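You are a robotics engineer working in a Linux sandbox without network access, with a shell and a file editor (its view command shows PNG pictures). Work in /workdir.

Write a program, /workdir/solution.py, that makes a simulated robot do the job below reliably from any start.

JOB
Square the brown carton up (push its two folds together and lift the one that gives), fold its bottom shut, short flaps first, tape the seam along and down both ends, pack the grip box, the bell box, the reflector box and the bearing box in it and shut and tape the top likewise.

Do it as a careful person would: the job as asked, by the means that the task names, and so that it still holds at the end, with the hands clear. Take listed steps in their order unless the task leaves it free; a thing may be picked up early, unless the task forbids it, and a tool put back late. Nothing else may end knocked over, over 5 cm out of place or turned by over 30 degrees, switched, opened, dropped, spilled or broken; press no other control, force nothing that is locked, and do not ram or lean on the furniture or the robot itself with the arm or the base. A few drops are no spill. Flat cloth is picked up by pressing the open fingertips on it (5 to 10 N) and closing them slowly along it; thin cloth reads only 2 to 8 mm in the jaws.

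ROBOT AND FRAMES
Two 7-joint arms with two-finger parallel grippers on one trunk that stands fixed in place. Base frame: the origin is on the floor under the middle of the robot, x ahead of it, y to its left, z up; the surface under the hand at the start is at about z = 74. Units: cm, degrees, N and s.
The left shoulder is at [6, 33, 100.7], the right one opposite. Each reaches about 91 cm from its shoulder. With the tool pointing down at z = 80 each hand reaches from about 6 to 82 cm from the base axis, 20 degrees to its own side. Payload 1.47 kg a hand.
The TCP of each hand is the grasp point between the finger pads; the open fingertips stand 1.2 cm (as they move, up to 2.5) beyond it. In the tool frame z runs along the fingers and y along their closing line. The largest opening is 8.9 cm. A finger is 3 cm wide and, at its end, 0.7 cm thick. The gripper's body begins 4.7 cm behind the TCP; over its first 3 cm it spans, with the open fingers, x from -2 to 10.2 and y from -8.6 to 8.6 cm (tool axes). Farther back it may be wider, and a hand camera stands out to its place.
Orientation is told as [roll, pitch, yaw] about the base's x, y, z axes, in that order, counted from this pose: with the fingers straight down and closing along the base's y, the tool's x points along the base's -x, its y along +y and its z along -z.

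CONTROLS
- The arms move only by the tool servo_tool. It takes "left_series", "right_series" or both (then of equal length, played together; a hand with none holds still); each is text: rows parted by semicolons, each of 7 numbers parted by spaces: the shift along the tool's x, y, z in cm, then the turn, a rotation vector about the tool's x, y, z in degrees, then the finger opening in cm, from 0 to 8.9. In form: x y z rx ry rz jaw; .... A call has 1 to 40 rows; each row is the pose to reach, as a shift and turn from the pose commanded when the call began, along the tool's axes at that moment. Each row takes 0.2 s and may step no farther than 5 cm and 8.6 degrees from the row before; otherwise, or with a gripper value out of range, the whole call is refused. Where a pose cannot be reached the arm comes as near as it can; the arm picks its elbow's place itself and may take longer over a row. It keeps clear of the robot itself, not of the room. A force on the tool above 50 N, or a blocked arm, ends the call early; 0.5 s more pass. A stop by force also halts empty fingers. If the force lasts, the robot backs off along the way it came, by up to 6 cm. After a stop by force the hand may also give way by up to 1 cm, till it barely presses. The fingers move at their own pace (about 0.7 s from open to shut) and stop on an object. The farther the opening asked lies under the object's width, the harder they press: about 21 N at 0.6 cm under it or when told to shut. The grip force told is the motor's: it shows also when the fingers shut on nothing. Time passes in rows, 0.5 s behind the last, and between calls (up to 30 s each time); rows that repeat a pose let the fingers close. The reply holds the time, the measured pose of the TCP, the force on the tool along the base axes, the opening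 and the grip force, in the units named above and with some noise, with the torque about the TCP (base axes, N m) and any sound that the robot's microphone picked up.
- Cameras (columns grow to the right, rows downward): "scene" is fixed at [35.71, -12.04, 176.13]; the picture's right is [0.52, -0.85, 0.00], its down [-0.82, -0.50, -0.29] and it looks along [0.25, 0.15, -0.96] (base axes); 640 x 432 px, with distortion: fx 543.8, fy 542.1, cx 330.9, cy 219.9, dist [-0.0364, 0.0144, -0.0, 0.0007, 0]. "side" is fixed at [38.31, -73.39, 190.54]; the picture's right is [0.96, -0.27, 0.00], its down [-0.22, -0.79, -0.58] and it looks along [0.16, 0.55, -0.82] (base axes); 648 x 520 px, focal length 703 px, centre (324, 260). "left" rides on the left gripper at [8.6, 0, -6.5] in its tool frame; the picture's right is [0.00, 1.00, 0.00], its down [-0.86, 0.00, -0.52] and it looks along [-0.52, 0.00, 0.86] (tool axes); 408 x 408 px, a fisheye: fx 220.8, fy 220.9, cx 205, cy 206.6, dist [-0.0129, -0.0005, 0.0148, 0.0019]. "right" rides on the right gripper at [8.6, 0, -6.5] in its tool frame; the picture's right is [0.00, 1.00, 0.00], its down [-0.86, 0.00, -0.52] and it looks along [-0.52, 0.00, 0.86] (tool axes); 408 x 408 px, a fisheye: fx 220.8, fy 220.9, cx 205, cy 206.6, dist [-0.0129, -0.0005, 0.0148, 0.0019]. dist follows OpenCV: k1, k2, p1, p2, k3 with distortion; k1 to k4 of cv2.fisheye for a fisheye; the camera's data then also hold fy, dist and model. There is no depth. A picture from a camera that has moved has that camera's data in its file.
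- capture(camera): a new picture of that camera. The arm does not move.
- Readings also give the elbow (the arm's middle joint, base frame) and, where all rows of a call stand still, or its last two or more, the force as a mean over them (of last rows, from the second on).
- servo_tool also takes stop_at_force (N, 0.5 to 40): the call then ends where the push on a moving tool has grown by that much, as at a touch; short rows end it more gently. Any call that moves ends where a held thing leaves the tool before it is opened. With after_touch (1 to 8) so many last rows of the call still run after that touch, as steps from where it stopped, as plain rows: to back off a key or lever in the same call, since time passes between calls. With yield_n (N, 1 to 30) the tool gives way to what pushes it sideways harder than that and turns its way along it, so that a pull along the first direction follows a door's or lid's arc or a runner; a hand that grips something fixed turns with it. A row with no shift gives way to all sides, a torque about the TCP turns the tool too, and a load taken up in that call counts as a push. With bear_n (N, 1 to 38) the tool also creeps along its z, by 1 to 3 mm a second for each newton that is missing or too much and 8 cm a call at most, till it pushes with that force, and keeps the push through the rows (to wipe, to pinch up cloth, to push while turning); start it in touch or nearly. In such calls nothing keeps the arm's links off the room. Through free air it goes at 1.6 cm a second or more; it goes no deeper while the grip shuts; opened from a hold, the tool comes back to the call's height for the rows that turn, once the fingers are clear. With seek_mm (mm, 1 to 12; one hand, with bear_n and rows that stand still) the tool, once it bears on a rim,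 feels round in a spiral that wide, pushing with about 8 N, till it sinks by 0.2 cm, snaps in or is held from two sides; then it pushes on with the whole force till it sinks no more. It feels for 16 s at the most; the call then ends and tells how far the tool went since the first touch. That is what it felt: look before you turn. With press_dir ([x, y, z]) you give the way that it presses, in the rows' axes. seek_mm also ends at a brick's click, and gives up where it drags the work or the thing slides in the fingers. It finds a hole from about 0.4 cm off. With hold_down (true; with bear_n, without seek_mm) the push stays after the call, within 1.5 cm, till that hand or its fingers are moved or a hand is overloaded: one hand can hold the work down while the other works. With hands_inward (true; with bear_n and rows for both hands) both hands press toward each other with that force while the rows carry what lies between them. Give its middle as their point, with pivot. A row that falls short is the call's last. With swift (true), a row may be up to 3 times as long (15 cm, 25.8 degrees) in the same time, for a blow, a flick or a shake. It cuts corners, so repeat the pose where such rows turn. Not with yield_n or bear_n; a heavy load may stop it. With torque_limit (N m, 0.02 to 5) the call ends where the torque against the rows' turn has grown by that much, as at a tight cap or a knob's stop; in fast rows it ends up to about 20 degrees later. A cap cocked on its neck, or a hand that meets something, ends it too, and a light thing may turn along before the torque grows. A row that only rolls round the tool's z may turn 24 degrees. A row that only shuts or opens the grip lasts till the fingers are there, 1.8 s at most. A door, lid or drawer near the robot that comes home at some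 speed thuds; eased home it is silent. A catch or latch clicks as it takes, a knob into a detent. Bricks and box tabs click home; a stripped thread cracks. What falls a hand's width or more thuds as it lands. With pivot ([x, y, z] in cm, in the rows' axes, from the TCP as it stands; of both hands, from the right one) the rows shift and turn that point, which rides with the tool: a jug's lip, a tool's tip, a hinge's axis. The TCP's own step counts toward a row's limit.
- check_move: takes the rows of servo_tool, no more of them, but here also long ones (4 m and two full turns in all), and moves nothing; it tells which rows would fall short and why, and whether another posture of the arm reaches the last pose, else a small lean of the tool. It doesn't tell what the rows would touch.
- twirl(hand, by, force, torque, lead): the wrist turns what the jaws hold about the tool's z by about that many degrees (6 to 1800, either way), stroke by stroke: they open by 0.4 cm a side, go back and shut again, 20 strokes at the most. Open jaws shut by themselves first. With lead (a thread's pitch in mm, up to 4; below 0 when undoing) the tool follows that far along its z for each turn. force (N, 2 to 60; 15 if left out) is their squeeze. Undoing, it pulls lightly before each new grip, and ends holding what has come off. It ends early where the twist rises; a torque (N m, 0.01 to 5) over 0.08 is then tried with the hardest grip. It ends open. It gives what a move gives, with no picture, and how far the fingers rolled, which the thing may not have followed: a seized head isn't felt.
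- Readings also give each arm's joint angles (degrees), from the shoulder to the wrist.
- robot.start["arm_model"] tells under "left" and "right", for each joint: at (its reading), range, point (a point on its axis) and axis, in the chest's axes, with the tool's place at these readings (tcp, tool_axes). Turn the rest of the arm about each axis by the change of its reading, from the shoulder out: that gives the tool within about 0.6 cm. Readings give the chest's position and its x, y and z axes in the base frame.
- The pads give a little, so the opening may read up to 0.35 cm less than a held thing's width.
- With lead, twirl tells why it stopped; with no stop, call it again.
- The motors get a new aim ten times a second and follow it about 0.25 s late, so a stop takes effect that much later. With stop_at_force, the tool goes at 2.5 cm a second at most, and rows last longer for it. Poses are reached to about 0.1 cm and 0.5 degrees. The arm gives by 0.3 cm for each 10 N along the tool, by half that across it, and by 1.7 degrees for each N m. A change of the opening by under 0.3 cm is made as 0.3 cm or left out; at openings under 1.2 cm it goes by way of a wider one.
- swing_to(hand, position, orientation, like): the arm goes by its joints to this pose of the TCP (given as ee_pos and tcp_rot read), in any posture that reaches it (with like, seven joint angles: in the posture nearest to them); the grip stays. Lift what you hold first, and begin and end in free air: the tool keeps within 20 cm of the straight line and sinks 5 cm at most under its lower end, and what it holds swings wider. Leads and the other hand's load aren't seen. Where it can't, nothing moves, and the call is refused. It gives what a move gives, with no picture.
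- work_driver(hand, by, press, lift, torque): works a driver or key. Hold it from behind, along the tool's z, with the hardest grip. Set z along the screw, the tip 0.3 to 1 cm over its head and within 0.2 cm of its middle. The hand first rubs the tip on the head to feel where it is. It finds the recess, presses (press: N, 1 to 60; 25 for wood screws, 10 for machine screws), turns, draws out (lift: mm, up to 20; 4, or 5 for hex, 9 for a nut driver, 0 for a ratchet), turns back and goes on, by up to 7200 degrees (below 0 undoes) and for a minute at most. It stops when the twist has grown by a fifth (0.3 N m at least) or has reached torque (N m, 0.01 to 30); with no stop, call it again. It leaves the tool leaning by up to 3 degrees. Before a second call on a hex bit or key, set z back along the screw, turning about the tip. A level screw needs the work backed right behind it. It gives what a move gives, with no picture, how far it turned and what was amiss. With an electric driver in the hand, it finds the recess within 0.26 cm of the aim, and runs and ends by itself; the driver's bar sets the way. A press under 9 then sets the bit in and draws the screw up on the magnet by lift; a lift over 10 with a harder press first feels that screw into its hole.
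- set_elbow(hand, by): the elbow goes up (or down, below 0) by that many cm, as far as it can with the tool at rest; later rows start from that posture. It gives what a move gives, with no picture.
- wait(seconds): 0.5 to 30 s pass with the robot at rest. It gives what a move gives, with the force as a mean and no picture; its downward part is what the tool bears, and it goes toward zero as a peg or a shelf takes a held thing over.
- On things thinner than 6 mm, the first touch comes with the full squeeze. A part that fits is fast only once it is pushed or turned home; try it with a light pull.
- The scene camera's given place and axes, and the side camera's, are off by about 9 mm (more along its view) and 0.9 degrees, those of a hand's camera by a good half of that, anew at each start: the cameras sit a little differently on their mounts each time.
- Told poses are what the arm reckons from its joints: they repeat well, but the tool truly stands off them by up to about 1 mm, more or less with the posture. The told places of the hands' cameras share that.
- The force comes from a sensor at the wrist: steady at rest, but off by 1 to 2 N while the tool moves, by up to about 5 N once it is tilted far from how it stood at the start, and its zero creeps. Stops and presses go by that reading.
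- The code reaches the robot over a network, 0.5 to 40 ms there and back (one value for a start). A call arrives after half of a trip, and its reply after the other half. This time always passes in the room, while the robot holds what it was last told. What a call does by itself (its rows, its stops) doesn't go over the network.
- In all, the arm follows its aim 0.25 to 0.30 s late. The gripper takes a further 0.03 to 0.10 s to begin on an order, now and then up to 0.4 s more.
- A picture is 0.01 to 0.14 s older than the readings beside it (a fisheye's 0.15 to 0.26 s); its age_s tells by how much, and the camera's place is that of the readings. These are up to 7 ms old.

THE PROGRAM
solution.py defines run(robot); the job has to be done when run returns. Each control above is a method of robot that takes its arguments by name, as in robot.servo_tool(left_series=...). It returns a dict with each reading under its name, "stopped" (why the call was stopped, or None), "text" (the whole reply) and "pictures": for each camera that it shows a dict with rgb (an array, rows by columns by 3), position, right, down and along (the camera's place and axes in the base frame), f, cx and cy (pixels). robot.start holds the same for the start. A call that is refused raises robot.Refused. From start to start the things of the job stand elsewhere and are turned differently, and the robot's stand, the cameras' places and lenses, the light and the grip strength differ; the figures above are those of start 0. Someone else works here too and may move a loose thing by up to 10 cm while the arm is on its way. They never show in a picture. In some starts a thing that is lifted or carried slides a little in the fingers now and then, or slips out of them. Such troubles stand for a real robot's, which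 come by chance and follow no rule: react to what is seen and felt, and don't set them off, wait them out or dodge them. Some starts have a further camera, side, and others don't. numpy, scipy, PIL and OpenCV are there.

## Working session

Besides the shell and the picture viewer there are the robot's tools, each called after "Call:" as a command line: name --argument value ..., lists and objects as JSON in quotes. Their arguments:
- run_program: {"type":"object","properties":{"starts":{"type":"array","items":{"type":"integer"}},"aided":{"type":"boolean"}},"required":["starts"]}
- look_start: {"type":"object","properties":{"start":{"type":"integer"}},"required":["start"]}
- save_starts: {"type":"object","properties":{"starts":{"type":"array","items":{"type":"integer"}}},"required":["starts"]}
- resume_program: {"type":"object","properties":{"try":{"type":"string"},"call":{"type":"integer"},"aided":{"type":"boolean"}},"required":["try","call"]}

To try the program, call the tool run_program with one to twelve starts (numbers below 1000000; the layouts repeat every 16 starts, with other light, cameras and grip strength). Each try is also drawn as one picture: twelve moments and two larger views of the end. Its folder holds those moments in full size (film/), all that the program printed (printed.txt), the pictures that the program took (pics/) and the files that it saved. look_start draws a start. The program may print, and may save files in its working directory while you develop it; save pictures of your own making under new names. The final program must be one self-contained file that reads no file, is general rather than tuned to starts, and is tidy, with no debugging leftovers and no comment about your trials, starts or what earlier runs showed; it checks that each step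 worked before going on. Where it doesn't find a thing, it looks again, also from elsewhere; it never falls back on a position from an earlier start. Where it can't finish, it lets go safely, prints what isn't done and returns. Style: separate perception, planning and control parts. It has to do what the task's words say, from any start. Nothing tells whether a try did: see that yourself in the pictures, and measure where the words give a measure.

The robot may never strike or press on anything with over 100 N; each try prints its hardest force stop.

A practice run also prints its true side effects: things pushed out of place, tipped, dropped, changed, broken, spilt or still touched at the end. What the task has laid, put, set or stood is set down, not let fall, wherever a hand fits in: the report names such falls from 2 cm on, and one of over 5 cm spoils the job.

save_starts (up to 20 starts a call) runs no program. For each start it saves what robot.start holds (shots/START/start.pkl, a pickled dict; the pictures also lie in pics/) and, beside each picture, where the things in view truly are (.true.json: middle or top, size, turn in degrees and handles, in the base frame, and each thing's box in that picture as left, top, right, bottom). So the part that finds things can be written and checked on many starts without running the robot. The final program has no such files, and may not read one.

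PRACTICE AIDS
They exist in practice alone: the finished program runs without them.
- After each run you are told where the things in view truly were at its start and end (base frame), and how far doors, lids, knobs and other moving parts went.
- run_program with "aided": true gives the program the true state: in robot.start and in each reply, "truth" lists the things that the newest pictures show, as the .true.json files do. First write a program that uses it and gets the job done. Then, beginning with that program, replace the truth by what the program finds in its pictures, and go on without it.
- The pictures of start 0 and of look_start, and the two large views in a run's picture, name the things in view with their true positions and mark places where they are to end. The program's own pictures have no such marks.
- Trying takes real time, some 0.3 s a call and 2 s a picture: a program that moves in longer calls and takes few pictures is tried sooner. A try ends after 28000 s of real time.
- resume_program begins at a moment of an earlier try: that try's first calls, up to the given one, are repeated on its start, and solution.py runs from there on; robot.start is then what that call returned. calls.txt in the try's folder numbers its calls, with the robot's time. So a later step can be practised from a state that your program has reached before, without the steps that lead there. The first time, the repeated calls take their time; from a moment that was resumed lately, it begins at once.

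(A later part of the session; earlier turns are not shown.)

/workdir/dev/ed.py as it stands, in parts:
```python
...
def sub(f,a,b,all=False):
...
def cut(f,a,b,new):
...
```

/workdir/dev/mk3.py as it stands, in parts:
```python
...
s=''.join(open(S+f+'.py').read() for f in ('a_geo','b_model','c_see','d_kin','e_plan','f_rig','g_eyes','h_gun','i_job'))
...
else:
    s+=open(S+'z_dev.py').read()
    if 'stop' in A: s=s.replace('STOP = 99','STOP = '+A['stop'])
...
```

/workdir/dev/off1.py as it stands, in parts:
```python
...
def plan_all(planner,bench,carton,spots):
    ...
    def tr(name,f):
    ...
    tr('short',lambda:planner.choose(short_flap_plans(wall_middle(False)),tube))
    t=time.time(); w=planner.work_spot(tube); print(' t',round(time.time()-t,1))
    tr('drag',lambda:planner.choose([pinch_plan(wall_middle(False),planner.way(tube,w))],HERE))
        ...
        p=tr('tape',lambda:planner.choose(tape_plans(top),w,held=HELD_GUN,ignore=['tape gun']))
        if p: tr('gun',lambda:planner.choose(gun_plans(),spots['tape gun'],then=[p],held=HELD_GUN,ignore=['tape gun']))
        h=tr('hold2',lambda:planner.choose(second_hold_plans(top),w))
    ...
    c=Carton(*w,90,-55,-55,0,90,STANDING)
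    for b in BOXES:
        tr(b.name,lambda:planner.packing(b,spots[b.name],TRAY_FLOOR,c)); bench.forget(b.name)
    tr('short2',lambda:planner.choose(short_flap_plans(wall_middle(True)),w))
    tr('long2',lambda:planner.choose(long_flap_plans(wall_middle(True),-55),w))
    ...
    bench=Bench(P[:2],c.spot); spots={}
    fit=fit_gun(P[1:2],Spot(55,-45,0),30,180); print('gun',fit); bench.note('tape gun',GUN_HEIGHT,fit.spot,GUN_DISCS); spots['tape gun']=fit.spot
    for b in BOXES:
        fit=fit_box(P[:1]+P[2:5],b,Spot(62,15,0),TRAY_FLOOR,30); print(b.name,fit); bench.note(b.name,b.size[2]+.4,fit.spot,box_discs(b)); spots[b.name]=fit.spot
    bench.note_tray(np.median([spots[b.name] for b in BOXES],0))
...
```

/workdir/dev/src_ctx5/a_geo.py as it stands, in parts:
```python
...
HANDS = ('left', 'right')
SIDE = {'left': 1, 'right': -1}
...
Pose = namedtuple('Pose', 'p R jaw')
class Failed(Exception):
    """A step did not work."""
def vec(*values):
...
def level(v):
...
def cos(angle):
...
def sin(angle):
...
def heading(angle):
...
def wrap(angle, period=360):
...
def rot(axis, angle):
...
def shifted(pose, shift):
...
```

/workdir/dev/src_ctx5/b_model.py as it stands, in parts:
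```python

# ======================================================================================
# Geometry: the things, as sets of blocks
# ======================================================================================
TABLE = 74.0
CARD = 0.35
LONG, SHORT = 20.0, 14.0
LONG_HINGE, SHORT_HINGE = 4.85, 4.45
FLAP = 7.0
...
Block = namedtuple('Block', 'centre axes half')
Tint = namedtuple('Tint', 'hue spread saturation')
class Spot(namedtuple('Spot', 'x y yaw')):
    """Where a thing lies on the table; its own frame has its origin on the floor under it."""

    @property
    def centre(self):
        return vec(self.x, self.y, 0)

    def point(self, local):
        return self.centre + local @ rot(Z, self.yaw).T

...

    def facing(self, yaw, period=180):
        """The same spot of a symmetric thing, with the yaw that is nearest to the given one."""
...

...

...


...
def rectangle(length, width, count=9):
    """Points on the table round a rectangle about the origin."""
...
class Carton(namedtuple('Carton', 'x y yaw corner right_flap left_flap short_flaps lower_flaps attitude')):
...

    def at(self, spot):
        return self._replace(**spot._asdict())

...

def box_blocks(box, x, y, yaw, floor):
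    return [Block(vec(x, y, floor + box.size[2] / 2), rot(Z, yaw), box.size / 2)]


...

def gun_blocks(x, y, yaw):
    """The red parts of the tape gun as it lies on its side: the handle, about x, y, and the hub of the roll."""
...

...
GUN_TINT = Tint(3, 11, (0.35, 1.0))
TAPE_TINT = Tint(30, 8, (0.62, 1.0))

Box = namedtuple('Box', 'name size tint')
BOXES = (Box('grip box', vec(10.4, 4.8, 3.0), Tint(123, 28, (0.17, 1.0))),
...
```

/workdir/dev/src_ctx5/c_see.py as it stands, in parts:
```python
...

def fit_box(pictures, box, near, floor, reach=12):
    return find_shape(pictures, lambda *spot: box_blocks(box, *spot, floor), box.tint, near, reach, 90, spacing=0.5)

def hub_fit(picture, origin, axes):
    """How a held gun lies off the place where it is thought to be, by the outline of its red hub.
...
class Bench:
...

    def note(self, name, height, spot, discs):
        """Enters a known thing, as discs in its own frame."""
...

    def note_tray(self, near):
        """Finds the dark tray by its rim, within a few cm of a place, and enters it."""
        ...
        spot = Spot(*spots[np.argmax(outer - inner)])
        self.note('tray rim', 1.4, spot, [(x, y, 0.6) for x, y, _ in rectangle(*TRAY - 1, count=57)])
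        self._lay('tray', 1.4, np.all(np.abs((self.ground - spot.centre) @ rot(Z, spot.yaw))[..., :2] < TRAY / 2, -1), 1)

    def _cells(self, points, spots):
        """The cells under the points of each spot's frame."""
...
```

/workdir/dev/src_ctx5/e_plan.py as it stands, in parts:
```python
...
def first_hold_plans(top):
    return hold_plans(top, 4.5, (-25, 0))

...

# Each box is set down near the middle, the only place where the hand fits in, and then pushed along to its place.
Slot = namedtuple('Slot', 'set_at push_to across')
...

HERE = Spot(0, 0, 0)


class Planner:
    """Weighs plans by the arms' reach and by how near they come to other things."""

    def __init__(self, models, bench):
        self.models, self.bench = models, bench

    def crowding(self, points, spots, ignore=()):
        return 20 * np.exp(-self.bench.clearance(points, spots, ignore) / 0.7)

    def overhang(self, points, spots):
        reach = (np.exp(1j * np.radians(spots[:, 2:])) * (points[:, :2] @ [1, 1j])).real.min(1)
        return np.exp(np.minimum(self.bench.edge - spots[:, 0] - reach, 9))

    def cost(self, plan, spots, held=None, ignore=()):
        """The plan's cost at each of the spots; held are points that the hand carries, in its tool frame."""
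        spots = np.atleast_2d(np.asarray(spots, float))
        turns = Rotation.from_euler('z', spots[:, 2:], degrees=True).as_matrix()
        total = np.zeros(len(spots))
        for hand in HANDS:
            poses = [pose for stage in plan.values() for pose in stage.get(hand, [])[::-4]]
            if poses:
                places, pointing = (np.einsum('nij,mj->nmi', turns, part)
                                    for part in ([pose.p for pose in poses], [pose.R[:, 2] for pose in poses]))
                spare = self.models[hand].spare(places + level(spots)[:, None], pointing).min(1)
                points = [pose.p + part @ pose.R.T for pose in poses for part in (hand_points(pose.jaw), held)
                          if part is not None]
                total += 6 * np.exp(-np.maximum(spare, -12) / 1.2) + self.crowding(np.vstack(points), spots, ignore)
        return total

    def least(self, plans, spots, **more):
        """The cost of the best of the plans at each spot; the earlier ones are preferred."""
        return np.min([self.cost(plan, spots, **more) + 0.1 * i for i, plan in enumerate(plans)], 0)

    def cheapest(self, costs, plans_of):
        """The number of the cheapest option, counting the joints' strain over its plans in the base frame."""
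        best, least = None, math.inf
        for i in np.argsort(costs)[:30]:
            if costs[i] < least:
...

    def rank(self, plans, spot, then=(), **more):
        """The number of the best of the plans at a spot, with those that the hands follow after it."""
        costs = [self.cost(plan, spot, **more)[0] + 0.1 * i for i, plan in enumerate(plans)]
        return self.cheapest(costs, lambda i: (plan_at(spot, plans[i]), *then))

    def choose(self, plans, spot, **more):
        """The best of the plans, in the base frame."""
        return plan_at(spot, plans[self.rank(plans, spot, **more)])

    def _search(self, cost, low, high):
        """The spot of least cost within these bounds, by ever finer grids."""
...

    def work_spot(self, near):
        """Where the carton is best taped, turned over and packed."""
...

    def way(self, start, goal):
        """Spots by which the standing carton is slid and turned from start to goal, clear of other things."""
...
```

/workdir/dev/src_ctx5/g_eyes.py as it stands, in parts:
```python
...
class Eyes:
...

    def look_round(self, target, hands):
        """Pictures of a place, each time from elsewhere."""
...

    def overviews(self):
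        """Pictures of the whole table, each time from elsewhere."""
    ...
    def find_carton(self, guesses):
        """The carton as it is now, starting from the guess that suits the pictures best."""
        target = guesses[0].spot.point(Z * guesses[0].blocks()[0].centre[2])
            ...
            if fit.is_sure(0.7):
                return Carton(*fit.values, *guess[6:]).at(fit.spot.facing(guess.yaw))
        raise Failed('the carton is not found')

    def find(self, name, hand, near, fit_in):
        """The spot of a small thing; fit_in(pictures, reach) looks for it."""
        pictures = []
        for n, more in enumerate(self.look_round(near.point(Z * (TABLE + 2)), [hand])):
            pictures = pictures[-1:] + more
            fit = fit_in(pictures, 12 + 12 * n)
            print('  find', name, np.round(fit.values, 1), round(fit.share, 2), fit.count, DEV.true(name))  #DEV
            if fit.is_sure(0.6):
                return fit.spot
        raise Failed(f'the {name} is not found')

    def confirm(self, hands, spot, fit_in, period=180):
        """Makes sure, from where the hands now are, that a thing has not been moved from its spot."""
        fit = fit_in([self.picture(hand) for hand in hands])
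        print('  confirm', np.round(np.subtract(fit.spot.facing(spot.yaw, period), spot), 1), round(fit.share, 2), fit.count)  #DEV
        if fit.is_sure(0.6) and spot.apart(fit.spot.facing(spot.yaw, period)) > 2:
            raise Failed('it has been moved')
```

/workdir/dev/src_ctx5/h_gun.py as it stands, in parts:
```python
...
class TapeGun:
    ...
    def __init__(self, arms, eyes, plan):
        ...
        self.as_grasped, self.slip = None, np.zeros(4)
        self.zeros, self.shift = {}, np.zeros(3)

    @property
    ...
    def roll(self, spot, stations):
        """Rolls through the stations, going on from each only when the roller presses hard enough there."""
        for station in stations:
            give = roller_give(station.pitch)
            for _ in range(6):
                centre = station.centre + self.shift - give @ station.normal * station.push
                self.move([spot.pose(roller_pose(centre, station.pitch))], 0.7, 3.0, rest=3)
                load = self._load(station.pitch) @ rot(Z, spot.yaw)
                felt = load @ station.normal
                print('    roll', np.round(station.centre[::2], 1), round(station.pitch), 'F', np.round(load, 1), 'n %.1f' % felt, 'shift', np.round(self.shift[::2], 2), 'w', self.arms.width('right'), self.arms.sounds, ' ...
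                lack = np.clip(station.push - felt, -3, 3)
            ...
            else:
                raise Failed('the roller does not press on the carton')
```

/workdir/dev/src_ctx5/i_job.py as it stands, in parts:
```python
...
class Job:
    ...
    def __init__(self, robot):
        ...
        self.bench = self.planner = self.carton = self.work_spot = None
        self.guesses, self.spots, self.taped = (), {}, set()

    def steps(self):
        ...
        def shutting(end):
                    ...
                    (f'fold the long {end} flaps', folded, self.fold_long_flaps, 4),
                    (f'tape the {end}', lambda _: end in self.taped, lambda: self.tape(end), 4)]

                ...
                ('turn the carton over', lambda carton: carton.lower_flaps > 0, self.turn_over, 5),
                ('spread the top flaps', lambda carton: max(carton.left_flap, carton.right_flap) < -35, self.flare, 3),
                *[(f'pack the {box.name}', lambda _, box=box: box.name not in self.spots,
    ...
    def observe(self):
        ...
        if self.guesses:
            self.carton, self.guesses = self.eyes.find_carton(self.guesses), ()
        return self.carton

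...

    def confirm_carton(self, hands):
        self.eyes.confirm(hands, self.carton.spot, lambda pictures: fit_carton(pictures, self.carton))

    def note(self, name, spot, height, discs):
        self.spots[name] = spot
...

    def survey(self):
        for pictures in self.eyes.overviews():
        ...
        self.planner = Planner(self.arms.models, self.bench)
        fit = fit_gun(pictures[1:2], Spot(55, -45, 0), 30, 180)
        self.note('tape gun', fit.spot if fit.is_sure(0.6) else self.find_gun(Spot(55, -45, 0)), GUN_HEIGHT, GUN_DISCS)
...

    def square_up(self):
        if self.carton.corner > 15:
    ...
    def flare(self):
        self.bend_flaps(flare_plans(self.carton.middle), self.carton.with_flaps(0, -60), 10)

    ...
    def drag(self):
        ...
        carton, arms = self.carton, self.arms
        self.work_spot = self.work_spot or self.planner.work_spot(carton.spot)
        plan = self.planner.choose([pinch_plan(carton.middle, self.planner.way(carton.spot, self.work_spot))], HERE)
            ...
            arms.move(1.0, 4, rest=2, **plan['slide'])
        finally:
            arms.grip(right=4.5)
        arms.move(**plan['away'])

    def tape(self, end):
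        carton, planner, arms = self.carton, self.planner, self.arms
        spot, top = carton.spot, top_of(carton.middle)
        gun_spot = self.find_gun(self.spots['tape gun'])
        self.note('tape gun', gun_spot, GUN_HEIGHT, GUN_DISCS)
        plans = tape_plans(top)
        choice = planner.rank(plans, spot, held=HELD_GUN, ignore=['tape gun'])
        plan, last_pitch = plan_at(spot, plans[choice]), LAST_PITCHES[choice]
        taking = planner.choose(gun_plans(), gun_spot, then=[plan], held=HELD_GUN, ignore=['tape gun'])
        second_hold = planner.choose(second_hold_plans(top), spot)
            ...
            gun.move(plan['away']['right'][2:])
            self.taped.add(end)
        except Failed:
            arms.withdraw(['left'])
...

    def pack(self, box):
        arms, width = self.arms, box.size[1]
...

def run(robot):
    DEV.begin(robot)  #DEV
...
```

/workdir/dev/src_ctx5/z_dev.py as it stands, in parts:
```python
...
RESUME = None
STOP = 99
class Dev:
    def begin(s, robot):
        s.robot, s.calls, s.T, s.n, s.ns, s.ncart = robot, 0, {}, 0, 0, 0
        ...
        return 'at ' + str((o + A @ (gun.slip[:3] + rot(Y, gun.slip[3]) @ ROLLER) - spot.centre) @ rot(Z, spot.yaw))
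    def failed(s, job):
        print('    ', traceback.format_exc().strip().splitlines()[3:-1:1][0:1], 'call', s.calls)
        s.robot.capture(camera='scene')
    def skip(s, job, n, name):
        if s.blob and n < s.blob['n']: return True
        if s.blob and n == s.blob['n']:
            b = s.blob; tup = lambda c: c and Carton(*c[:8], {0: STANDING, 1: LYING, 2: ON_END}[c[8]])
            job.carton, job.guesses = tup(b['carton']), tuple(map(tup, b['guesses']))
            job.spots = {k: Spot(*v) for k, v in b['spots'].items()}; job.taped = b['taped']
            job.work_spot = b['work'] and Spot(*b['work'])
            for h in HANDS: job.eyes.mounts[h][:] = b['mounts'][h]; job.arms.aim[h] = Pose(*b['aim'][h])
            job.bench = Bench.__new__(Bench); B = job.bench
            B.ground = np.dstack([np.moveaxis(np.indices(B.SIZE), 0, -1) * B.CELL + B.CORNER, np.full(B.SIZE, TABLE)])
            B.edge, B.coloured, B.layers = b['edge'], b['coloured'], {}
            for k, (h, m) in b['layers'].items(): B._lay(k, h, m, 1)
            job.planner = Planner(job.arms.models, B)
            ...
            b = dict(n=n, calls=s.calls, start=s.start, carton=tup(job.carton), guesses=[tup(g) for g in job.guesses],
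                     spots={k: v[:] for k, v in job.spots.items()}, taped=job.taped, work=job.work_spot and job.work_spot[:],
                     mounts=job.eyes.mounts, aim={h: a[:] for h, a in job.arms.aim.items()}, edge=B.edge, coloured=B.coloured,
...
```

```bash
cd /workdir/dev; cat > /tmp/p1.py <<'E'
exec(open('/workdir/dev/ed.py').read())
# ---- model
cut('b_model.py','def box_blocks(','def gun_blocks(','''def box_blocks(x, y, yaw, *size, floor):
    return [Block(vec(x, y, floor + size[2] / 2), rot(Z, yaw), vec(*size) / 2)]


def gap_beside(thing, points):
    """How near the points come to an upright block, seen from above."""
    return (np.abs((points - thing.centre) @ thing.axes) - thing.half)[:, :2].max(1).min()


''')
cut('b_model.py',"Box = namedtuple('Box'",None,'''

class Box(namedtuple('Box', 'name size tint')):
    def attitudes(self):
        """Its length, width and height as it stands, and then as it lies on its other faces."""
        return list(dict.fromkeys((*np.delete(self.size, up), self.size[up]) for up in (2, 1, 0)))


BOXES = (Box('grip box', vec(10.4, 4.8, 3.0), Tint(123, 28, (0.17, 1.0))),
         Box('bell box', vec(5.4, 5.4, 4.0), Tint(214, 14, (0.25, 1.0))),
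         Box('reflector box', vec(6.6, 4.4, 2.6), Tint(25, 7, (0.5, 1.0))),
         Box('bearing box', vec(4.6, 4.6, 3.0), Tint(48, 8, (0.42, 1.0))))
TRAY, TRAY_FLOOR, CARTON_FLOOR = vec(28, 21), TABLE + 0.4, TABLE + 2 * CARD
''')
sub('b_model.py',"TAPE_TINT = Tint(30, 8, (0.62, 1.0))\n\n","")
# ---- perception
cut('c_see.py','def fit_box(','def hub_fit(','''def fit_box(pictures, box, near, floor=TRAY_FLOOR, reach=12):
    """Fits a box on whichever face it lies; the values end with its length, width and height."""
    def shape(*values):
        return box_blocks(*values, floor=floor)

    fits = []
    for size in box.attitudes():
        fit = find_shape(pictures, shape, box.tint, near, reach, 90, size, [0.001] * 3, 0.5)
        fits.append(fit._replace(values=np.r_[fit.values[:3], size]))
        if fit.is_sure(0.7):
            break
    return best_fit(fits)


def seam_cover(pictures, carton):
    """The share of the seam along which both flaps show the tape's fuller colour."""
    local = np.array([[(x, y, top_of(carton.middle)) for y in (-4.6, -1.0, 1.0, 4.6)] for x in np.linspace(-9, 9, 19)])
    covered = np.zeros(len(local), bool)
    for picture in pictures:
        pixels = picture.project(carton.spot.point(local))
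        saturation = sample(picture.hsv[..., 1], pixels)
        covered |= picture.clear(pixels).all(1) & (saturation[:, 1:3].min(1) > saturation[:, ::3].min(1) + 0.12)
    return covered.mean()


''')
cut('c_see.py','    def note(self, name, height, spot, discs):','    def note_tray(','''    def note(self, name, height, mask):
        """Enters a known thing, which then no longer counts among the unknown coloured ones."""
        self._lay(name, height, mask, 1)
        self.coloured &= self.layers[name][1] > 3.5
        self._lay('other things', 7, self.coloured, 5)

    def _under(self, spot, size):
        return np.all(np.abs((self.ground - spot.centre) @ rot(Z, spot.yaw))[..., :2] < size[:2] / 2, -1)

    def note_box(self, box, spot):
        self.note(box.name, box.size[2] + 0.4, self._under(spot, box.size))

    def note_gun(self, spot):
        discs = [np.linalg.norm(self.ground - spot.point(vec(x, y, TABLE)), axis=-1) < r for x, y, r in GUN_DISCS]
        self.note('tape gun', GUN_HEIGHT, np.any(discs, 0))

''')
cut('c_see.py',"        self.note('tray rim', 1.4",'    def _cells','''        self._lay('tray', 1.4, self._under(spot, TRAY), 1)
        self._lay('tray rim', 1.4, self._under(spot, TRAY) & ~self._under(spot, TRAY - 1.6), 1)

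''')
# ---- planning
cut('e_plan.py','# Each box is set down near','# ======================================================================================\n# Planning: where to work','''# The hand fits in only near the carton's middle, so a box that belongs at an end is set down there and pushed on.
# The tall bell box stays in the middle, out of the short flaps' way. aside is how far off the seam a box lies best.
Slot = namedtuple('Slot', 'set_at home aside')
SLOTS = {'grip box': Slot(-2.0, -7.2, 0.0), 'bell box': Slot(0.2, None, 3.6),
         'reflector box': Slot(2.0, 7.1, 3.0), 'bearing box': Slot(0.0, None, 3.0)}
FLARE = 58


def box_pose(box, tilt, floor, jaw):
    """The hand on a box, in the box's frame: the jaws close along y and the fingers tilt toward x."""
    R = leaning(-X, tilt, X)
    return Pose(Z * (floor + box.size[2] - 0.8) - (finger_length(box.size[1]) - 0.9) * R[:, 2], R, jaw)


def pick_plan(box, tilt):
    down = box_pose(box, tilt, TRAY_FLOOR, box.size[1] + 2.0)
    return {'over': {'left': [shifted(down, 15 * Z - 2 * X)]}, 'near': {'left': [shifted(down, 3.5 * Z)]},
            'down': {'left': [down]}, 'lift': {'left': [shifted(down._replace(jaw=0.0), up * Z) for up in (3, 19)]}}


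def put_plan(box, tilt, place):
    """Sets a box down at a place in the carton."""
    def stage(up, jaw=0.0):
        return {'left': [place.pose(box_pose(box, tilt, CARTON_FLOOR + up, jaw))]}

    loose = box.size[1] + 0.9
    return {'above': stage(18.5), 'in': stage(6), 'set': stage(0), 'rise': stage(3.2, loose), 'away': stage(18.5, loose)}


def push_plan(thing, home):
    """Closed fingers push a box, given as its block, along the carton's floor to its home."""
    way, (start, across, _) = np.sign(home), thing.centre
    half = np.abs(thing.axes[0]) @ thing.half

    def stage(*places):
        R = rot(Y, 12 if way < 0 else 0) @ leaning(-Y, max(0, 10 + 3.3 * across), Y)
        return {'left': [Pose(vec(x, across, CARTON_FLOOR + 1.4 + up) - finger_length(0) * R[:, 2], R, 0.0)
                         for x, up in places]}

    behind, end = start - way * (half + 1.9), home - way * (half + 0.9)
    return {'over': stage((0, 18)), 'near': stage((0, 7), (behind, 3)), 'down': stage((behind, 0)),
            'push': stage((end, 0)), 'away': stage((end - 2 * way, 0.5), (0, 4), (0, 18))}


def free_places(box, packed):
    """The best places to set a box down in the carton beside the packed blocks, each after its cost."""
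    slot, (length, width, _) = SLOTS[box.name], box.size
    body, fingers, places = rectangle(length, width), rectangle(3, width + 3.2), []
    for x in np.clip(slot.set_at + vec(0, -0.5, 0.5, -1.2, 1.2, -2, 2), -2.2, 2.2):
        for y in np.arange(-28, 29) * 0.15:
            place = Spot(x, y, 90)
            points = np.vstack([place.point(body), place.point(fingers), place._replace(x=slot.home or x).point(body)])
            gap = min([(SHORT - length) / 2 - abs(y)] + [gap_beside(thing, points) for thing in packed])
            if gap > -0.1:
                places.append((4 * math.exp(-gap / 0.3) + abs(abs(y) - slot.aside) + abs(x - slot.set_at), place))
    return sorted(set(places))[:4]


def room_inside(plan):
    """How near the left hand comes to the walls of the open carton and to its flaps, the long ones flared."""
    points = np.vstack([pose.p + hand_points(plan['rise']['left'][0].jaw) @ pose.R.T for name in ('set', 'rise')
                        for pose in plan[name]['left']])
    above = points[:, 2] - wall_middle(True) - LONG_HINGE
    beside = SHORT / 2 - np.abs(points[:, 1])
    beside = np.maximum(np.maximum(beside, beside * cos(FLARE) + above * sin(FLARE)), above - FLAP * cos(FLARE))
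    return min(beside.min(), np.maximum(LONG / 2 - np.abs(points[:, 0]), above - FLAP).min())


def put_choices(box, packed):
    """The ways to put a box in, the best for each tilt of the hand: their costs, tilts and plans."""
    places, choices = free_places(box, packed), []
    for tilt in range(0, 29, 4):
        plans = [put_plan(box, tilt, place) for _, place in places]
        costs = [cost + 4 * math.exp(-room_inside(plan) / 0.5) + tilt / 60 for (cost, _), plan in zip(places, plans)]
        if plans and min(costs) < 12:
            choices.append((min(costs), tilt, plans[np.argmin(costs)]))
    return choices


def inside_view():
    """The left hand's camera looks straight down into the carton."""
    return view_pose(vec(0, 0, CARTON_FLOOR + 29), vec(0, 0, CARTON_FLOOR), Y)


''')
cut('e_plan.py',"HERE = Spot(0, 0, 0)",'    def least(','''HERE = Spot(0, 0, 0)
SHUT_SIZE, FLARED_SIZE = vec(LONG + 0.7, SHORT + 0.7, 20), vec(LONG + 0.7, SHORT + 0.7 + 2 * FLAP * sin(FLARE), 14)


def swept(poses, held=None):
    """Points on a hand at these poses, and on what it carries (given in its tool frame)."""
    return np.vstack([pose.p + part @ pose.R.T for pose in poses for part in (hand_points(pose.jaw), held)
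                      if part is not None])


def key_poses(plan, hand):
    return [pose for stage in plan.values() for pose in stage.get(hand, [])[::-4]]


def berth(points, size, spots):
    """The cost of the points' nearness to a carton of this size, for each of its spots."""
    spots, points = np.atleast_2d(spots), points[points[:, 2] < TABLE + size[2] + 1]
    local = (points[:, :2] @ [1, 1j] - spots[:, :2] @ [[1], [1j]]) * np.exp(-1j * np.radians(spots[:, 2:]))
    apart = np.maximum(np.abs(local.real) - size[0] / 2, np.abs(local.imag) - size[1] / 2).min(1, initial=5)
    return 10 * np.exp(-np.maximum(apart, -3) / 0.7)


class Planner:
    """Weighs plans by the arms' reach and by how near they come to other things."""

    def __init__(self, models, bench):
        self.models, self.bench = models, bench

    def crowding(self, points, spots, ignore=()):
        return 20 * np.exp(-self.bench.clearance(points, spots, ignore) / 0.7)

    def overhang(self, points, spots):
        reach = (np.exp(1j * np.radians(spots[:, 2:])) * (points[:, :2] @ [1, 1j])).real.min(1)
        return np.exp(np.minimum(self.bench.edge - spots[:, 0] - reach, 9))

    def cost(self, plan, spots, held=None, ignore=()):
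        """The plan's cost at each of the spots."""
        spots = np.atleast_2d(np.asarray(spots, float))
        turns = Rotation.from_euler('z', spots[:, 2:], degrees=True).as_matrix()
        total = np.zeros(len(spots))
        for hand in HANDS:
            poses = key_poses(plan, hand)
            if poses:
                places, pointing = (np.einsum('nij,mj->nmi', turns, part)
                                    for part in ([pose.p for pose in poses], [pose.R[:, 2] for pose in poses]))
                spare = self.models[hand].spare(places + level(spots)[:, None], pointing).min(1)
                total += 6 * np.exp(-np.maximum(spare, -12) / 1.2) + self.crowding(swept(poses, held), spots, ignore)
        return total

''')
cut('e_plan.py',"    def work_spot(self, near):",'    def way(','''    def work_spot(self, near, spots_of):
        """Where the carton is best taped, turned over and packed, with the other things at their spots."""
        middles = wall_middle(False), wall_middle(True)
        steps_there = [flip_plans(STANDING), flip_plans(ON_END), flare_plans(middles[1]), short_flap_plans(middles[1]),
                       long_flap_plans(middles[0], 0), long_flap_plans(middles[1], -FLARE),
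                       first_hold_plans(top_of(middles[0])), second_hold_plans(top_of(middles[0]))]
        tapes = [tape_plans(top_of(middle)) for middle in middles]

        def cost(spots):
            parts = [self.least(plans, spots) for plans in steps_there]
            parts += [self.least(plans, spots, held=HELD_GUN, ignore=['tape gun']) for plans in tapes]
            parts += [np.min([costs for costs, _ in self._takings(spots_of['tape gun'], spots)], 0)]
            parts += [np.min([costs for costs, *_ in self._packings(box, spots_of[box.name], (), spots)], 0)
                      for box in BOXES]
            parts += [self.overhang(rectangle(LONG + 3, SHORT + 3), spots),
                      self.crowding(rectangle(LONG + 4, SHORT + 1), spots)]
            self.parts = parts  #DEV
            return sum(parts)

        best = self._search(cost, (self.bench.edge + 9, near.y - 14, 175), (self.bench.edge + 27, near.y + 16, 223))
        cost(np.array([best])); print('work spot', np.round(best, 1), np.round(self.parts, 1).T.tolist())  #DEV
        return best

    def _takings(self, spot, cartons):
        """The ways to take the gun from its spot, each after its costs for these spots of the carton."""
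        for i, plan in enumerate(plan_at(spot, plan) for plan in gun_plans()):
            yield (self.cost(plan, HERE, HELD_GUN, ['tape gun']) + 0.1 * i
                   + berth(swept(key_poses(plan, 'right'), HELD_GUN), SHUT_SIZE, cartons)), plan

    def taking(self, spot, carton, then):
        """The best plan to take the gun from its spot, with the plan that the hand follows after it."""
        costs, plans = zip(*self._takings(spot, carton.spot))
        return plans[self.cheapest(np.ravel(costs), lambda i: (plans[i], then))]

    def _packings(self, box, spot, packed, cartons):
        """The ways to pick a box up and put it in, each after its costs for these spots of the carton."""
        for room, tilt, put in put_choices(box, packed):
            putting = room + self.cost(put, cartons, ignore=self.bench.layers)
            for turn in range(0, 360, 90 if box.size[0] == box.size[1] else 180):
                pick = plan_at(spot._replace(yaw=spot.yaw + turn), pick_plan(box, tilt))
                yield (putting + self.cost(pick, HERE, ignore=['tray', box.name])
                       + berth(swept(key_poses(pick, 'left')), FLARED_SIZE, cartons)), pick, put

    def packing(self, box, spot, packed, carton):
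        """The best plans to pick a box up (in the base frame) and to put it in (in the carton's)."""
        options = list(self._packings(box, spot, packed, carton.spot))
        if not options:
            raise Failed('there is no room for it')
        best = self.cheapest([costs[0] for costs, *_ in options],
                             lambda i: (options[i][1], plan_at(carton.spot, options[i][2])))
        return options[best][1:]

''')
sub('e_plan.py',"return hold_plans(top, 4.5, (-25, 0))","return hold_plans(top, 4.5, (-25, 0, -45, 20))")
cut('e_plan.py','    def rank(','    def _search(','''    def rank(self, plans, spot, then=(), **more):
        """The number of the best of the plans at a spot, with those that the hands follow after it."""
        costs = [self.cost(plan, spot, **more)[0] + 0.1 * i for i, plan in enumerate(plans)]
        return self.cheapest(costs, lambda i: (plan_at(spot, plans[i]), *then))

    def choose(self, plans, spot, **more):
        """The best of the plans, in the base frame."""
        return plan_at(spot, plans[self.rank(plans, spot, **more)])

''')
# ---- eyes
cut('g_eyes.py','    def look_round(','    def overviews(','''    def look_round(self, target, hands, first=()):
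        """Pictures of a place, each time from elsewhere."""
        for angle, out, up in (*first, (125, 20, 28), (150, 24, 38), (95, 18, 42)):
            yield self.look(**{hand: view_pose(target + out * heading(angle * SIDE[hand]) + up * Z, target, Z)
                               for hand in hands})

''')
sub('g_eyes.py','''"""The carton as it is now, starting from the guess that suits the pictures best."""''','''"""The carton as it is now, starting from the guess that suits best, and the pictures that show it."""''')
sub('g_eyes.py',".at(fit.spot.facing(guess.yaw))\n",".at(fit.spot.facing(guess.yaw)), pictures\n")
cut('g_eyes.py','    def find(self, name',None,'''    def find(self, name, hand, near, fit_in):
        """The fit of a small thing; fit_in(pictures, reach) looks for it."""
        pictures = []
        for n, more in enumerate(self.look_round(near.point(Z * (TABLE + 2)), [hand], [(170, 6, 30)])):
            pictures = pictures[-1:] + more
            fit = fit_in(pictures, 12 + 10 * n)
            print('  find', name, np.round(fit.values, 1), round(fit.share, 2), fit.count, DEV.true(name))  #DEV
            if fit.is_sure(0.6):
                return fit
        raise Failed(f'the {name} is not found')

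    def look_inside(self, carton, boxes):
        """Those of the boxes that lie in the open carton, as blocks in its frame."""
        pictures, inside = self.look(left=carton.spot.pose(inside_view())), {}
        fit = fit_carton(pictures, carton)
        spot = fit.spot.facing(carton.yaw) if fit.is_sure(0.7) else carton.spot
        for box in boxes:
            fit = fit_box(pictures, box, spot._replace(yaw=spot.yaw + 90), CARTON_FLOOR, 9)
            x, y, _ = (fit.spot.centre - spot.centre) @ rot(Z, spot.yaw)
            print('  inside', box.name, np.round([x, y, wrap(fit.spot.yaw - spot.yaw - 90, 180)], 1), fit.values[3:], round(fit.share, 2), fit.count, DEV.local(box.name))  #DEV
            if fit.is_sure(0.5) and abs(x) < LONG / 2 and abs(y) < SHORT / 2:
                inside[box.name], = box_blocks(x, y, fit.spot.yaw - spot.yaw, *fit.values[3:], floor=CARTON_FLOOR)
        return inside

    def confirm(self, hands, spot, fit_in, period=180, leeway=1.5):
        """Makes sure, from where the hands now are, that a thing has not been moved; gives its spot as seen."""
        fit = fit_in([self.picture(hand) for hand in hands])
        print('  confirm', np.round(np.subtract(fit.spot.facing(spot.yaw, period), spot), 1), round(fit.share, 2), fit.count)  #DEV
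        seen = fit.spot.facing(spot.yaw, period) if fit.is_sure(0.6) else spot
        if spot.apart(seen) > leeway:
            raise Failed('it has been moved')
        return seen
''')
# ---- job
sub('i_job.py',"        self.guesses, self.spots, self.taped = (), {}, set()\n","        self.guesses, self.pictures = (), ()\n        self.spots, self.handled, self.inside = {}, [], {}\n        self.ends_taped = {'bottom': set(), 'top': set()}\n")
sub('i_job.py',"lambda _: end in self.taped, lambda: self.tape(end), 4)","lambda _: self.is_taped(end), lambda: self.tape(end), 4)")
cut('i_job.py',"                ('spread the top flaps'","                *top]","""                ('spread the top flaps', lambda carton: carton.is_flared, self.flare, 3),
                *[(f'pack the {box.name}', lambda _, box=box: self.is_packed(box), lambda box=box: self.pack(box), 6)
                  for box in BOXES],
""")
sub('b_model.py','''    def at(self, spot):''','''    @property
    def is_flared(self):
        return self.lower_flaps > 0 and self.short_flaps == 0 and max(self.left_flap, self.right_flap) < -45

    def at(self, spot):''')
sub('i_job.py','''            self.carton, self.guesses = self.eyes.find_carton(self.guesses), ()
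''','''            self.carton, self.pictures = self.eyes.find_carton(self.guesses)
            if self.carton.is_flared and self.handled:
                self.inside = self.eyes.look_inside(self.carton, self.handled)
            self.guesses = ()
''')
cut('i_job.py','    def confirm_carton(','    def survey(','''    def confirm_carton(self, hands):
        return self.eyes.confirm(hands, self.carton.spot, lambda pictures: fit_carton(pictures, self.carton))

''')
cut('i_job.py',"        fit = fit_gun(pictures[1:2]","    def square_up(",'''        self.spots = {'tape gun': Spot(55, -45, 0), **{box.name: Spot(62, 15, 0) for box in BOXES}}
        self.find_gun(pictures[1:2])
        for box in BOXES:
            self.find_box(box, pictures[:1] + pictures[2:5])
        self.bench.note_tray(np.median([self.spots[box.name] for box in BOXES], 0))
        self.carton = carton
        DEV.carton(carton, None, pictures[:2])  #DEV

    def locate(self, name, hand, fit_in, pictures):
        """Finds a thing in these pictures, if any are given, or else in new ones, and notes its spot."""
        fit = pictures and fit_in(pictures, 30)
        if fit: print('  survey', name, np.round(fit.values, 1), round(fit.share, 2), fit.count, DEV.true(name))  #DEV
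        if not (fit and fit.is_sure(0.5)):
            fit = self.eyes.find(name, hand, self.spots[name], fit_in)
        self.spots[name] = fit.spot
        return fit

    def find_gun(self, pictures=()):
        near = self.spots['tape gun']
        spot = self.locate('tape gun', 'right', lambda shots, reach: fit_gun(shots, near, reach, 180), pictures).spot
        self.bench.note_gun(spot)
        return spot

    def find_box(self, box, pictures=()):
        """The box, with its size as it now lies, and its spot."""
        near = self.spots[box.name]
        fit = self.locate(box.name, 'left', lambda shots, reach: fit_box(shots, box, near, reach=reach), pictures)
        box = box._replace(size=fit.values[3:])
        self.bench.note_box(box, fit.spot)
        return box, fit.spot

''')
sub('i_job.py',"self.carton.with_flaps(0, -60), 10)","self.carton.with_flaps(0, -FLARE), 10)")
sub('i_job.py',"self.planner.work_spot(carton.spot)","self.planner.work_spot(carton.spot, self.spots)")
sub('i_job.py','''    def tape(self, end):''','''    def is_taped(self, end):
        if len(self.ends_taped[end]) == 2: print('  cover', seam_cover(self.pictures, self.carton)); DEV.ends(self)  #DEV
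        return len(self.ends_taped[end]) == 2 and seam_cover(self.pictures, self.carton) > 0.85

    def tape(self, end):''')
sub('i_job.py','''        gun_spot = self.find_gun(self.spots['tape gun'])
        self.note('tape gun', gun_spot, GUN_HEIGHT, GUN_DISCS)
        plans = tape_plans(top)
''','''        gun_spot, plans = self.find_gun(), tape_plans(top)
''')
sub('i_job.py',"planner.choose(gun_plans(), gun_spot, then=[plan], held=HELD_GUN, ignore=['tape gun'])","planner.taking(gun_spot, carton, plan)")
sub('i_job.py','''            self.taped.add(end)
''','')
sub('i_job.py','''        finally:
            gun.put_back()
''','''        finally:
            self.ends_taped[end] |= gun.ends_taped
            gun.put_back()
''')
cut('i_job.py','    def pack(self, box):','def run(robot)','''    def is_packed(self, box):
        home = SLOTS[box.name].home
        return box.name in self.inside and (not home or self.inside[box.name].centre[0] / home > 0.85)

    def pack(self, box):
        return self.push(box) if box.name in self.inside else self.bring(box)

    def bring(self, usual):
        """Picks a box up and sets it down in the carton; if that fails, it is set down where it was."""
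        arms, (box, spot) = self.arms, self.find_box(usual)
        pick, put = self.planner.packing(box, spot, self.inside.values(), self.carton)
        arms.enter(paths_of(pick, plan_at(self.carton.spot, put)))
        seen = self.eyes.confirm(['left'], spot, lambda pictures: fit_box(pictures, box, spot),
                                 90 if box.size[0] == box.size[1] else 180)
        pick = {name: offset(stage, {'left': seen.centre - spot.centre}) for name, stage in pick.items()}
        self.guesses = (self.carton,)
        arms.move(**pick['near'])
        arms.feel_in(pick['down'])
        try:
            arms.grip(left=0.0)
            self.check_grip(box)
            self.handled += [usual] * all(other is not usual for other in self.handled)
            arms.move(2.0, **pick['lift'])
            self.check_grip(box)
            arms.move(rest=2, **plan_at(self.carton.spot, put)['above'])
            self.check_grip(box)
            put = plan_at(self.confirm_carton(['left']), put)
            self.lower(box, put)
        except Failed:
            if arms.width('left') > 1 and arms.pose('left').p[2] > TABLE + 12:
                arms.move(left=pick['lift']['left'][::-1])
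                arms.move(1.0, touch=4, left=shifted(pick['lift']['left'][0], -3.5 * Z))
            arms.grip(left=box.size[1] + 2.0)
            raise
        arms.grip(left=put['rise']['left'][0].jaw)
        self.bench.forget(box.name)
        arms.move(1.0, **put['rise'])
        arms.move(2.0, **put['away'])

    def check_grip(self, box):
        print('    width', self.arms.width('left'))  #DEV
        if abs(self.arms.width('left') - box.size[1]) > 0.6:
            raise Failed('it is not between the fingers')

    def lower(self, box, put):
        """Lowers the held box till it is felt to stand on the carton's floor."""
        arms = self.arms
        try:
            arms.move(2.0, **put['in'])
            arms.move(1.0, touch=4, **offset(put['set'], {'left': -0.8 * Z}))
            print('    set', arms.pose('left').p - put['set']['left'][0].p)  #DEV
            self.check_grip(box)
            if arms.pose('left').p[2] > put['set']['left'][0].p[2] + 1.9:
                raise Failed('it met something on its way down')
        except Failed:
            arms.move(2.0, **put['above'])
            raise

    def push(self, box):
        arms, spot = self.arms, self.carton.spot
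        plan = plan_at(spot, push_plan(self.inside[box.name], SLOTS[box.name].home))
        self.approach(plan)
        arms.move(2.0, **plan['near'])
        arms.feel_in(plan['down'])
        arms.move(0.6, touch=6, **plan['push'])
        arms.move(1.5, **plan['away'])


''')
# ---- gun
sub('h_gun.py',"        self.zeros, self.shift = {}, np.zeros(3)\n","        self.zeros, self.shift = {}, -0.3 * X\n        self.ends_taped = set()\n")
sub('h_gun.py','''        """Rolls through the stations, going on from each only when the roller presses hard enough there."""
        for station in stations:
            give = roller_give(station.pitch)
''','''        """Rolls through the stations, going on from each only when the roller presses hard enough there.

        An end of the carton counts as taped when tape is heard to come off the roll there.
        """
        for station in stations:
            give, heard = roller_give(station.pitch), self.arms.sounds.count('rip')
''')
sub('h_gun.py',"self.arms.sounds, 'L', np.round(self.arms.load('left'), 1), DEV.roller(self, spot)); self.arms.sounds = []","self.arms.sounds.count('rip') - heard, 'L', np.round(self.arms.load('left'), 1), DEV.roller(self, spot))")
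sub('h_gun.py','''                raise Failed('the roller does not press on the carton')
''','''                raise Failed('the roller does not press on the carton')
            if abs(station.normal[0]) == 1 and self.arms.sounds.count('rip') > heard:
                self.ends_taped.add(station.normal[0])
        self.shift *= Z
''')
# ---- dev
cut('z_dev.py','    def failed(s, job):','    def skip(','''    def failed(s, job):
        import sys
        print('     in', ' > '.join(f'{f.name}:{f.lineno}' for f in traceback.extract_tb(sys.exc_info()[2])[1:]), 'call', s.calls)
        s.robot.capture(camera='scene')
    def local(s, name):
        t, i = s.T.get(name), s.T.get('brown carton inside')
        if not (t and i): return ''
        return f"TRUE {(vec(*t['centre']) - vec(*(i.get('top') or i.get('centre')))) @ rot(Z, wrap(i['yaw'], 180) + 180)} tilt {t.get('tilt')}"
    def ends(s, job):
        if not ENDS or getattr(s, 'ends_at', None) == job.carton[:3]: return
        s.ends_at = job.carton[:3]; c = job.carton; top = top_of(c.middle)
        R = leaning(X, 12, -X)
        job.eyes.look(left=c.spot.pose(Pose(vec(-18, -2, top + 15) - R @ CAMERA_IN_TOOL, R, 8.8)))
        job.eyes.look(left=c.spot.pose(view_pose(vec(22, -10, top + 14), vec(8, 0, top - 2), Z)))
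''')
sub('z_dev.py',"STOP = 99\n","STOP = 99\nENDS = 1\n")
sub('z_dev.py',"job.taped = b['taped']","job.ends_taped = b.get('ends', job.ends_taped); job.handled = [x for x in BOXES if x.name in b.get('handled', ())]; job.inside = {k: Block(*v) for k, v in b.get('inside', {}).items()}")
sub('z_dev.py',"taped=job.taped,","ends=job.ends_taped, handled=[x.name for x in job.handled], inside={k: v[:] for k, v in job.inside.items()},")
E
python /tmp/p1.py && python mk3.py && cat > /tmp/p2.py <<'E'
exec(open('/workdir/dev/ed.py').read())
f='../off1.py'
sub(f,"planner.work_spot(tube)","planner.work_spot(tube,spots)")
sub(f,"planner.choose(gun_plans(),spots['tape gun'],then=[p],held=HELD_GUN,ignore=['tape gun'])","planner.taking(spots['tape gun'],FLAT_CARTON.at(w),p)")
cut(f,"    for b in BOXES:\n        tr(b.name","    tr('short2'","""    packed=[]
    for b in BOXES:
        r=tr(b.name,lambda:planner.packing(b,spots[b.name],packed,c)); bench.forget(b.name)
        if r:
            q=r[1]['set']['left'][0]; pads=q.p+(finger_length(b.size[1])-.9)*q.R[:,2]; print('   at',pads[:2],'tilt',round(math.degrees(math.acos(-q.R[2,2]))))
            packed+=box_blocks(SLOTS[b.name].home or pads[0],pads[1],90,*b.size,floor=CARTON_FLOOR)
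""")
sub(f,"bench.note('tape gun',GUN_HEIGHT,fit.spot,GUN_DISCS)","bench.note_gun(fit.spot)")
sub(f,"bench.note(b.name,b.size[2]+.4,fit.spot,box_discs(b))","bench.note_box(b,fit.spot)")
E
python /tmp/p2.py; mkdir -p /tmp/w; cd /tmp/w; for s in 7 5 10 4 8; do (python /workdir/dev/off1.py $s > o$s.txt 2>&1 &) ; done; sleep 100; cat o8.txt | cut -c1-200; nproc
```

```text
ok 2200 lines
/workdir/runs/031_start8/survey.pkl Fit(values=array([ 64.13, -12.2 ,  62.93,   0.18,   0.  ,  -0.  ]), share=0.9194630872483222, count=274) 0.7178103923797607
Fit(values=array([ 64.09, -12.43,  62.47]), share=0.9850606909430439, count=1055)
gun Fit(values=array([ 55.24, -46.84, -12.27]), share=1.0, count=126)
grip box Fit(values=array([67.11, 30.58, -4.43, 10.4 ,  4.8 ,  3.  ]), share=0.88, count=66)
bell box Fit(values=array([54.18, 31.56, -4.56,  5.4 ,  5.4 ,  4.  ]), share=0.9375, count=60)
reflector box Fit(values=array([53.64, 22.41, -4.02,  6.6 ,  4.4 ,  2.6 ]), share=0.9196428571428571, count=103)
bearing box Fit(values=array([ 66.09,  21.53, -94.24,   4.6 ,   4.6 ,   3.  ]), share=0.9038461538461539, count=94)
edge 44.5 7.291123390197754
opening spot [[64.1, -12.4, 62.5], [58.0, -9.8, 83.3]] [[60.3, 446.2, 132161.0, 1324.7, 0.0, 0.0, 0.0, 0.0], [0.0, 0.0, 0.3, 0.1, 0.0, 0.0, 0.0, 1.0]]
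 t 5.6
  costs [0.8 0.1 0.2] chose 1 0.1
slide ok 0.5 (70, np.float64(0.8)) (84, np.float64(0.9))
  costs [0.] chose 0 0.0
open ok 0.5 (69, np.float64(0.7)) (83, np.float64(0.8))
  costs [0.] chose 0 0.0
over ok 0.6 (71, np.float64(0.7)) (83, np.float64(0.9))
  costs [0.6 0.3 5.4 1.1] chose 1 0.3
stand ok 0.8 (56, np.float64(1.0)) (72, np.float64(1.1))
  costs [0.1 0.4 0.5 0.6] chose 0 0.1
short ok 0.5 (65, np.float64(0.9)) (83, np.float64(1.0))
work spot [ 59.5  -3.6 192.3] [[0.6, 0.6, 0.0, 0.3, 0.0, 0.0, 0.0, 0.0, 0.4, 0.6, 0.0, 3.7, 1.4, 6.9, 0.8, 0.1, 0.0]]
 t 28.5
  costs [0.1] chose 0 0.1
drag ok 0.3 (65, np.float64(0.9)) (53, np.float64(0.9))
  costs [0.  0.1 0.2] chose 0 0.0
long ok 0.4 (81, np.float64(0.9)) (75, np.float64(1.0))
  costs [132159.4     43.7      1.1      0.4] chose 3 0.4
reshort ok 0.5 (35, np.float64(0.8)) (85, np.float64(0.9))
  costs [8.3 1.6 0.4] chose 2 0.4
tape ok 0.4 (35, np.float64(0.8)) (72, np.float64(1.2))
  costs [0.  0.1 0.3 0.3 0.4 0.5] chose 0 0.0
gun ok 0.5 (35, np.float64(0.8)) (72, np.float64(0.8))
  costs [0.  0.1 0.2] chose 0 0.0
hold2 ok 0.1 (83, np.float64(1.0)) (72, np.float64(0.8))
  costs [0.  0.1 0.2 0.3] chose 0 0.0
hold1 ok 0.2 (74, np.float64(0.8)) (72, np.float64(0.8))
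  costs [7.9 2.  0.6] chose 2 0.6
tape ok 0.3 (74, np.float64(0.8)) (72, np.float64(1.2))
  costs [0.  0.1 0.3 0.3 0.4 0.5] chose 0 0.0
gun ok 0.5 (74, np.float64(0.8)) (72, np.float64(0.8))
  costs [0.  0.1 0.2] chose 0 0.0
hold2 ok 0.1 (74, np.float64(1.0)) (72, np.float64(0.8))
  costs [0.  0.1 0.2 0.3] chose 1 0.1
hold1 ok 0.3 (59, np.float64(0.8)) (72, np.float64(0.8))
  costs [ 7.   6.9  1.2  1.1  0.8  0.6 47.5 47.6  3.8  3.9  1.3  1.4] chose 4 0.8
flip1 ok 1.0 (27, np.float64(1.2)) (68, np.float64(1.2))
  costs [20.5  5.8 22.6  0.9 24.7  0.6 35.  34.4  3.4  2.9  1.7  1.3] chose 3 3.9
flip2 ok 2.4 (11, np.float64(6.4)) (58, np.float64(1.1))
  costs [0.  0.1 0.2] chose 0 0.0
flare ok 0.3 (81, np.float64(0.8)) (83, np.float64(1.0))
  costs [12.8 12.8  4.4  4.7  3.7  4.9  3.7  9.6  7.3 34.5] chose 4 3.7
grip box ok 0.3 (75, np.float64(0.7)) (83, np.float64(1.0))
   at [-2.  0.] tilt 8
  costs  chose 0 1.5
bell box ok 0.3 (80, np.float64(0.7)) (83, np.float64(1.0))
   at [ 0.2 -3.6] tilt 0
  costs [13.9 10.7 11.6  7.7 11.7  7.  11.7  7.2 12.   8.3] chose 2 11.6
reflector box ok 1.5 (79, np.float64(0.7)) (83, np.float64(1.0))
   at [2. 3.] tilt 16
  costs  chose 12 1.0
bearing box ok 0.4 (70, np.float64(0.9)) (83, np.float64(1.0))
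   at [0. 3.] tilt 20
  costs [132161.2      6.7      0.4      0.3] chose 3 0.3
short2 ok 0.5 (35, np.float64(0.8)) (83, np.float64(0.9))
  costs [0.  0.1 0.2] chose 0 0.0
long2 ok 0.4 (81, np.float64(0.9)) (75, np.float64(1.0))
2
```

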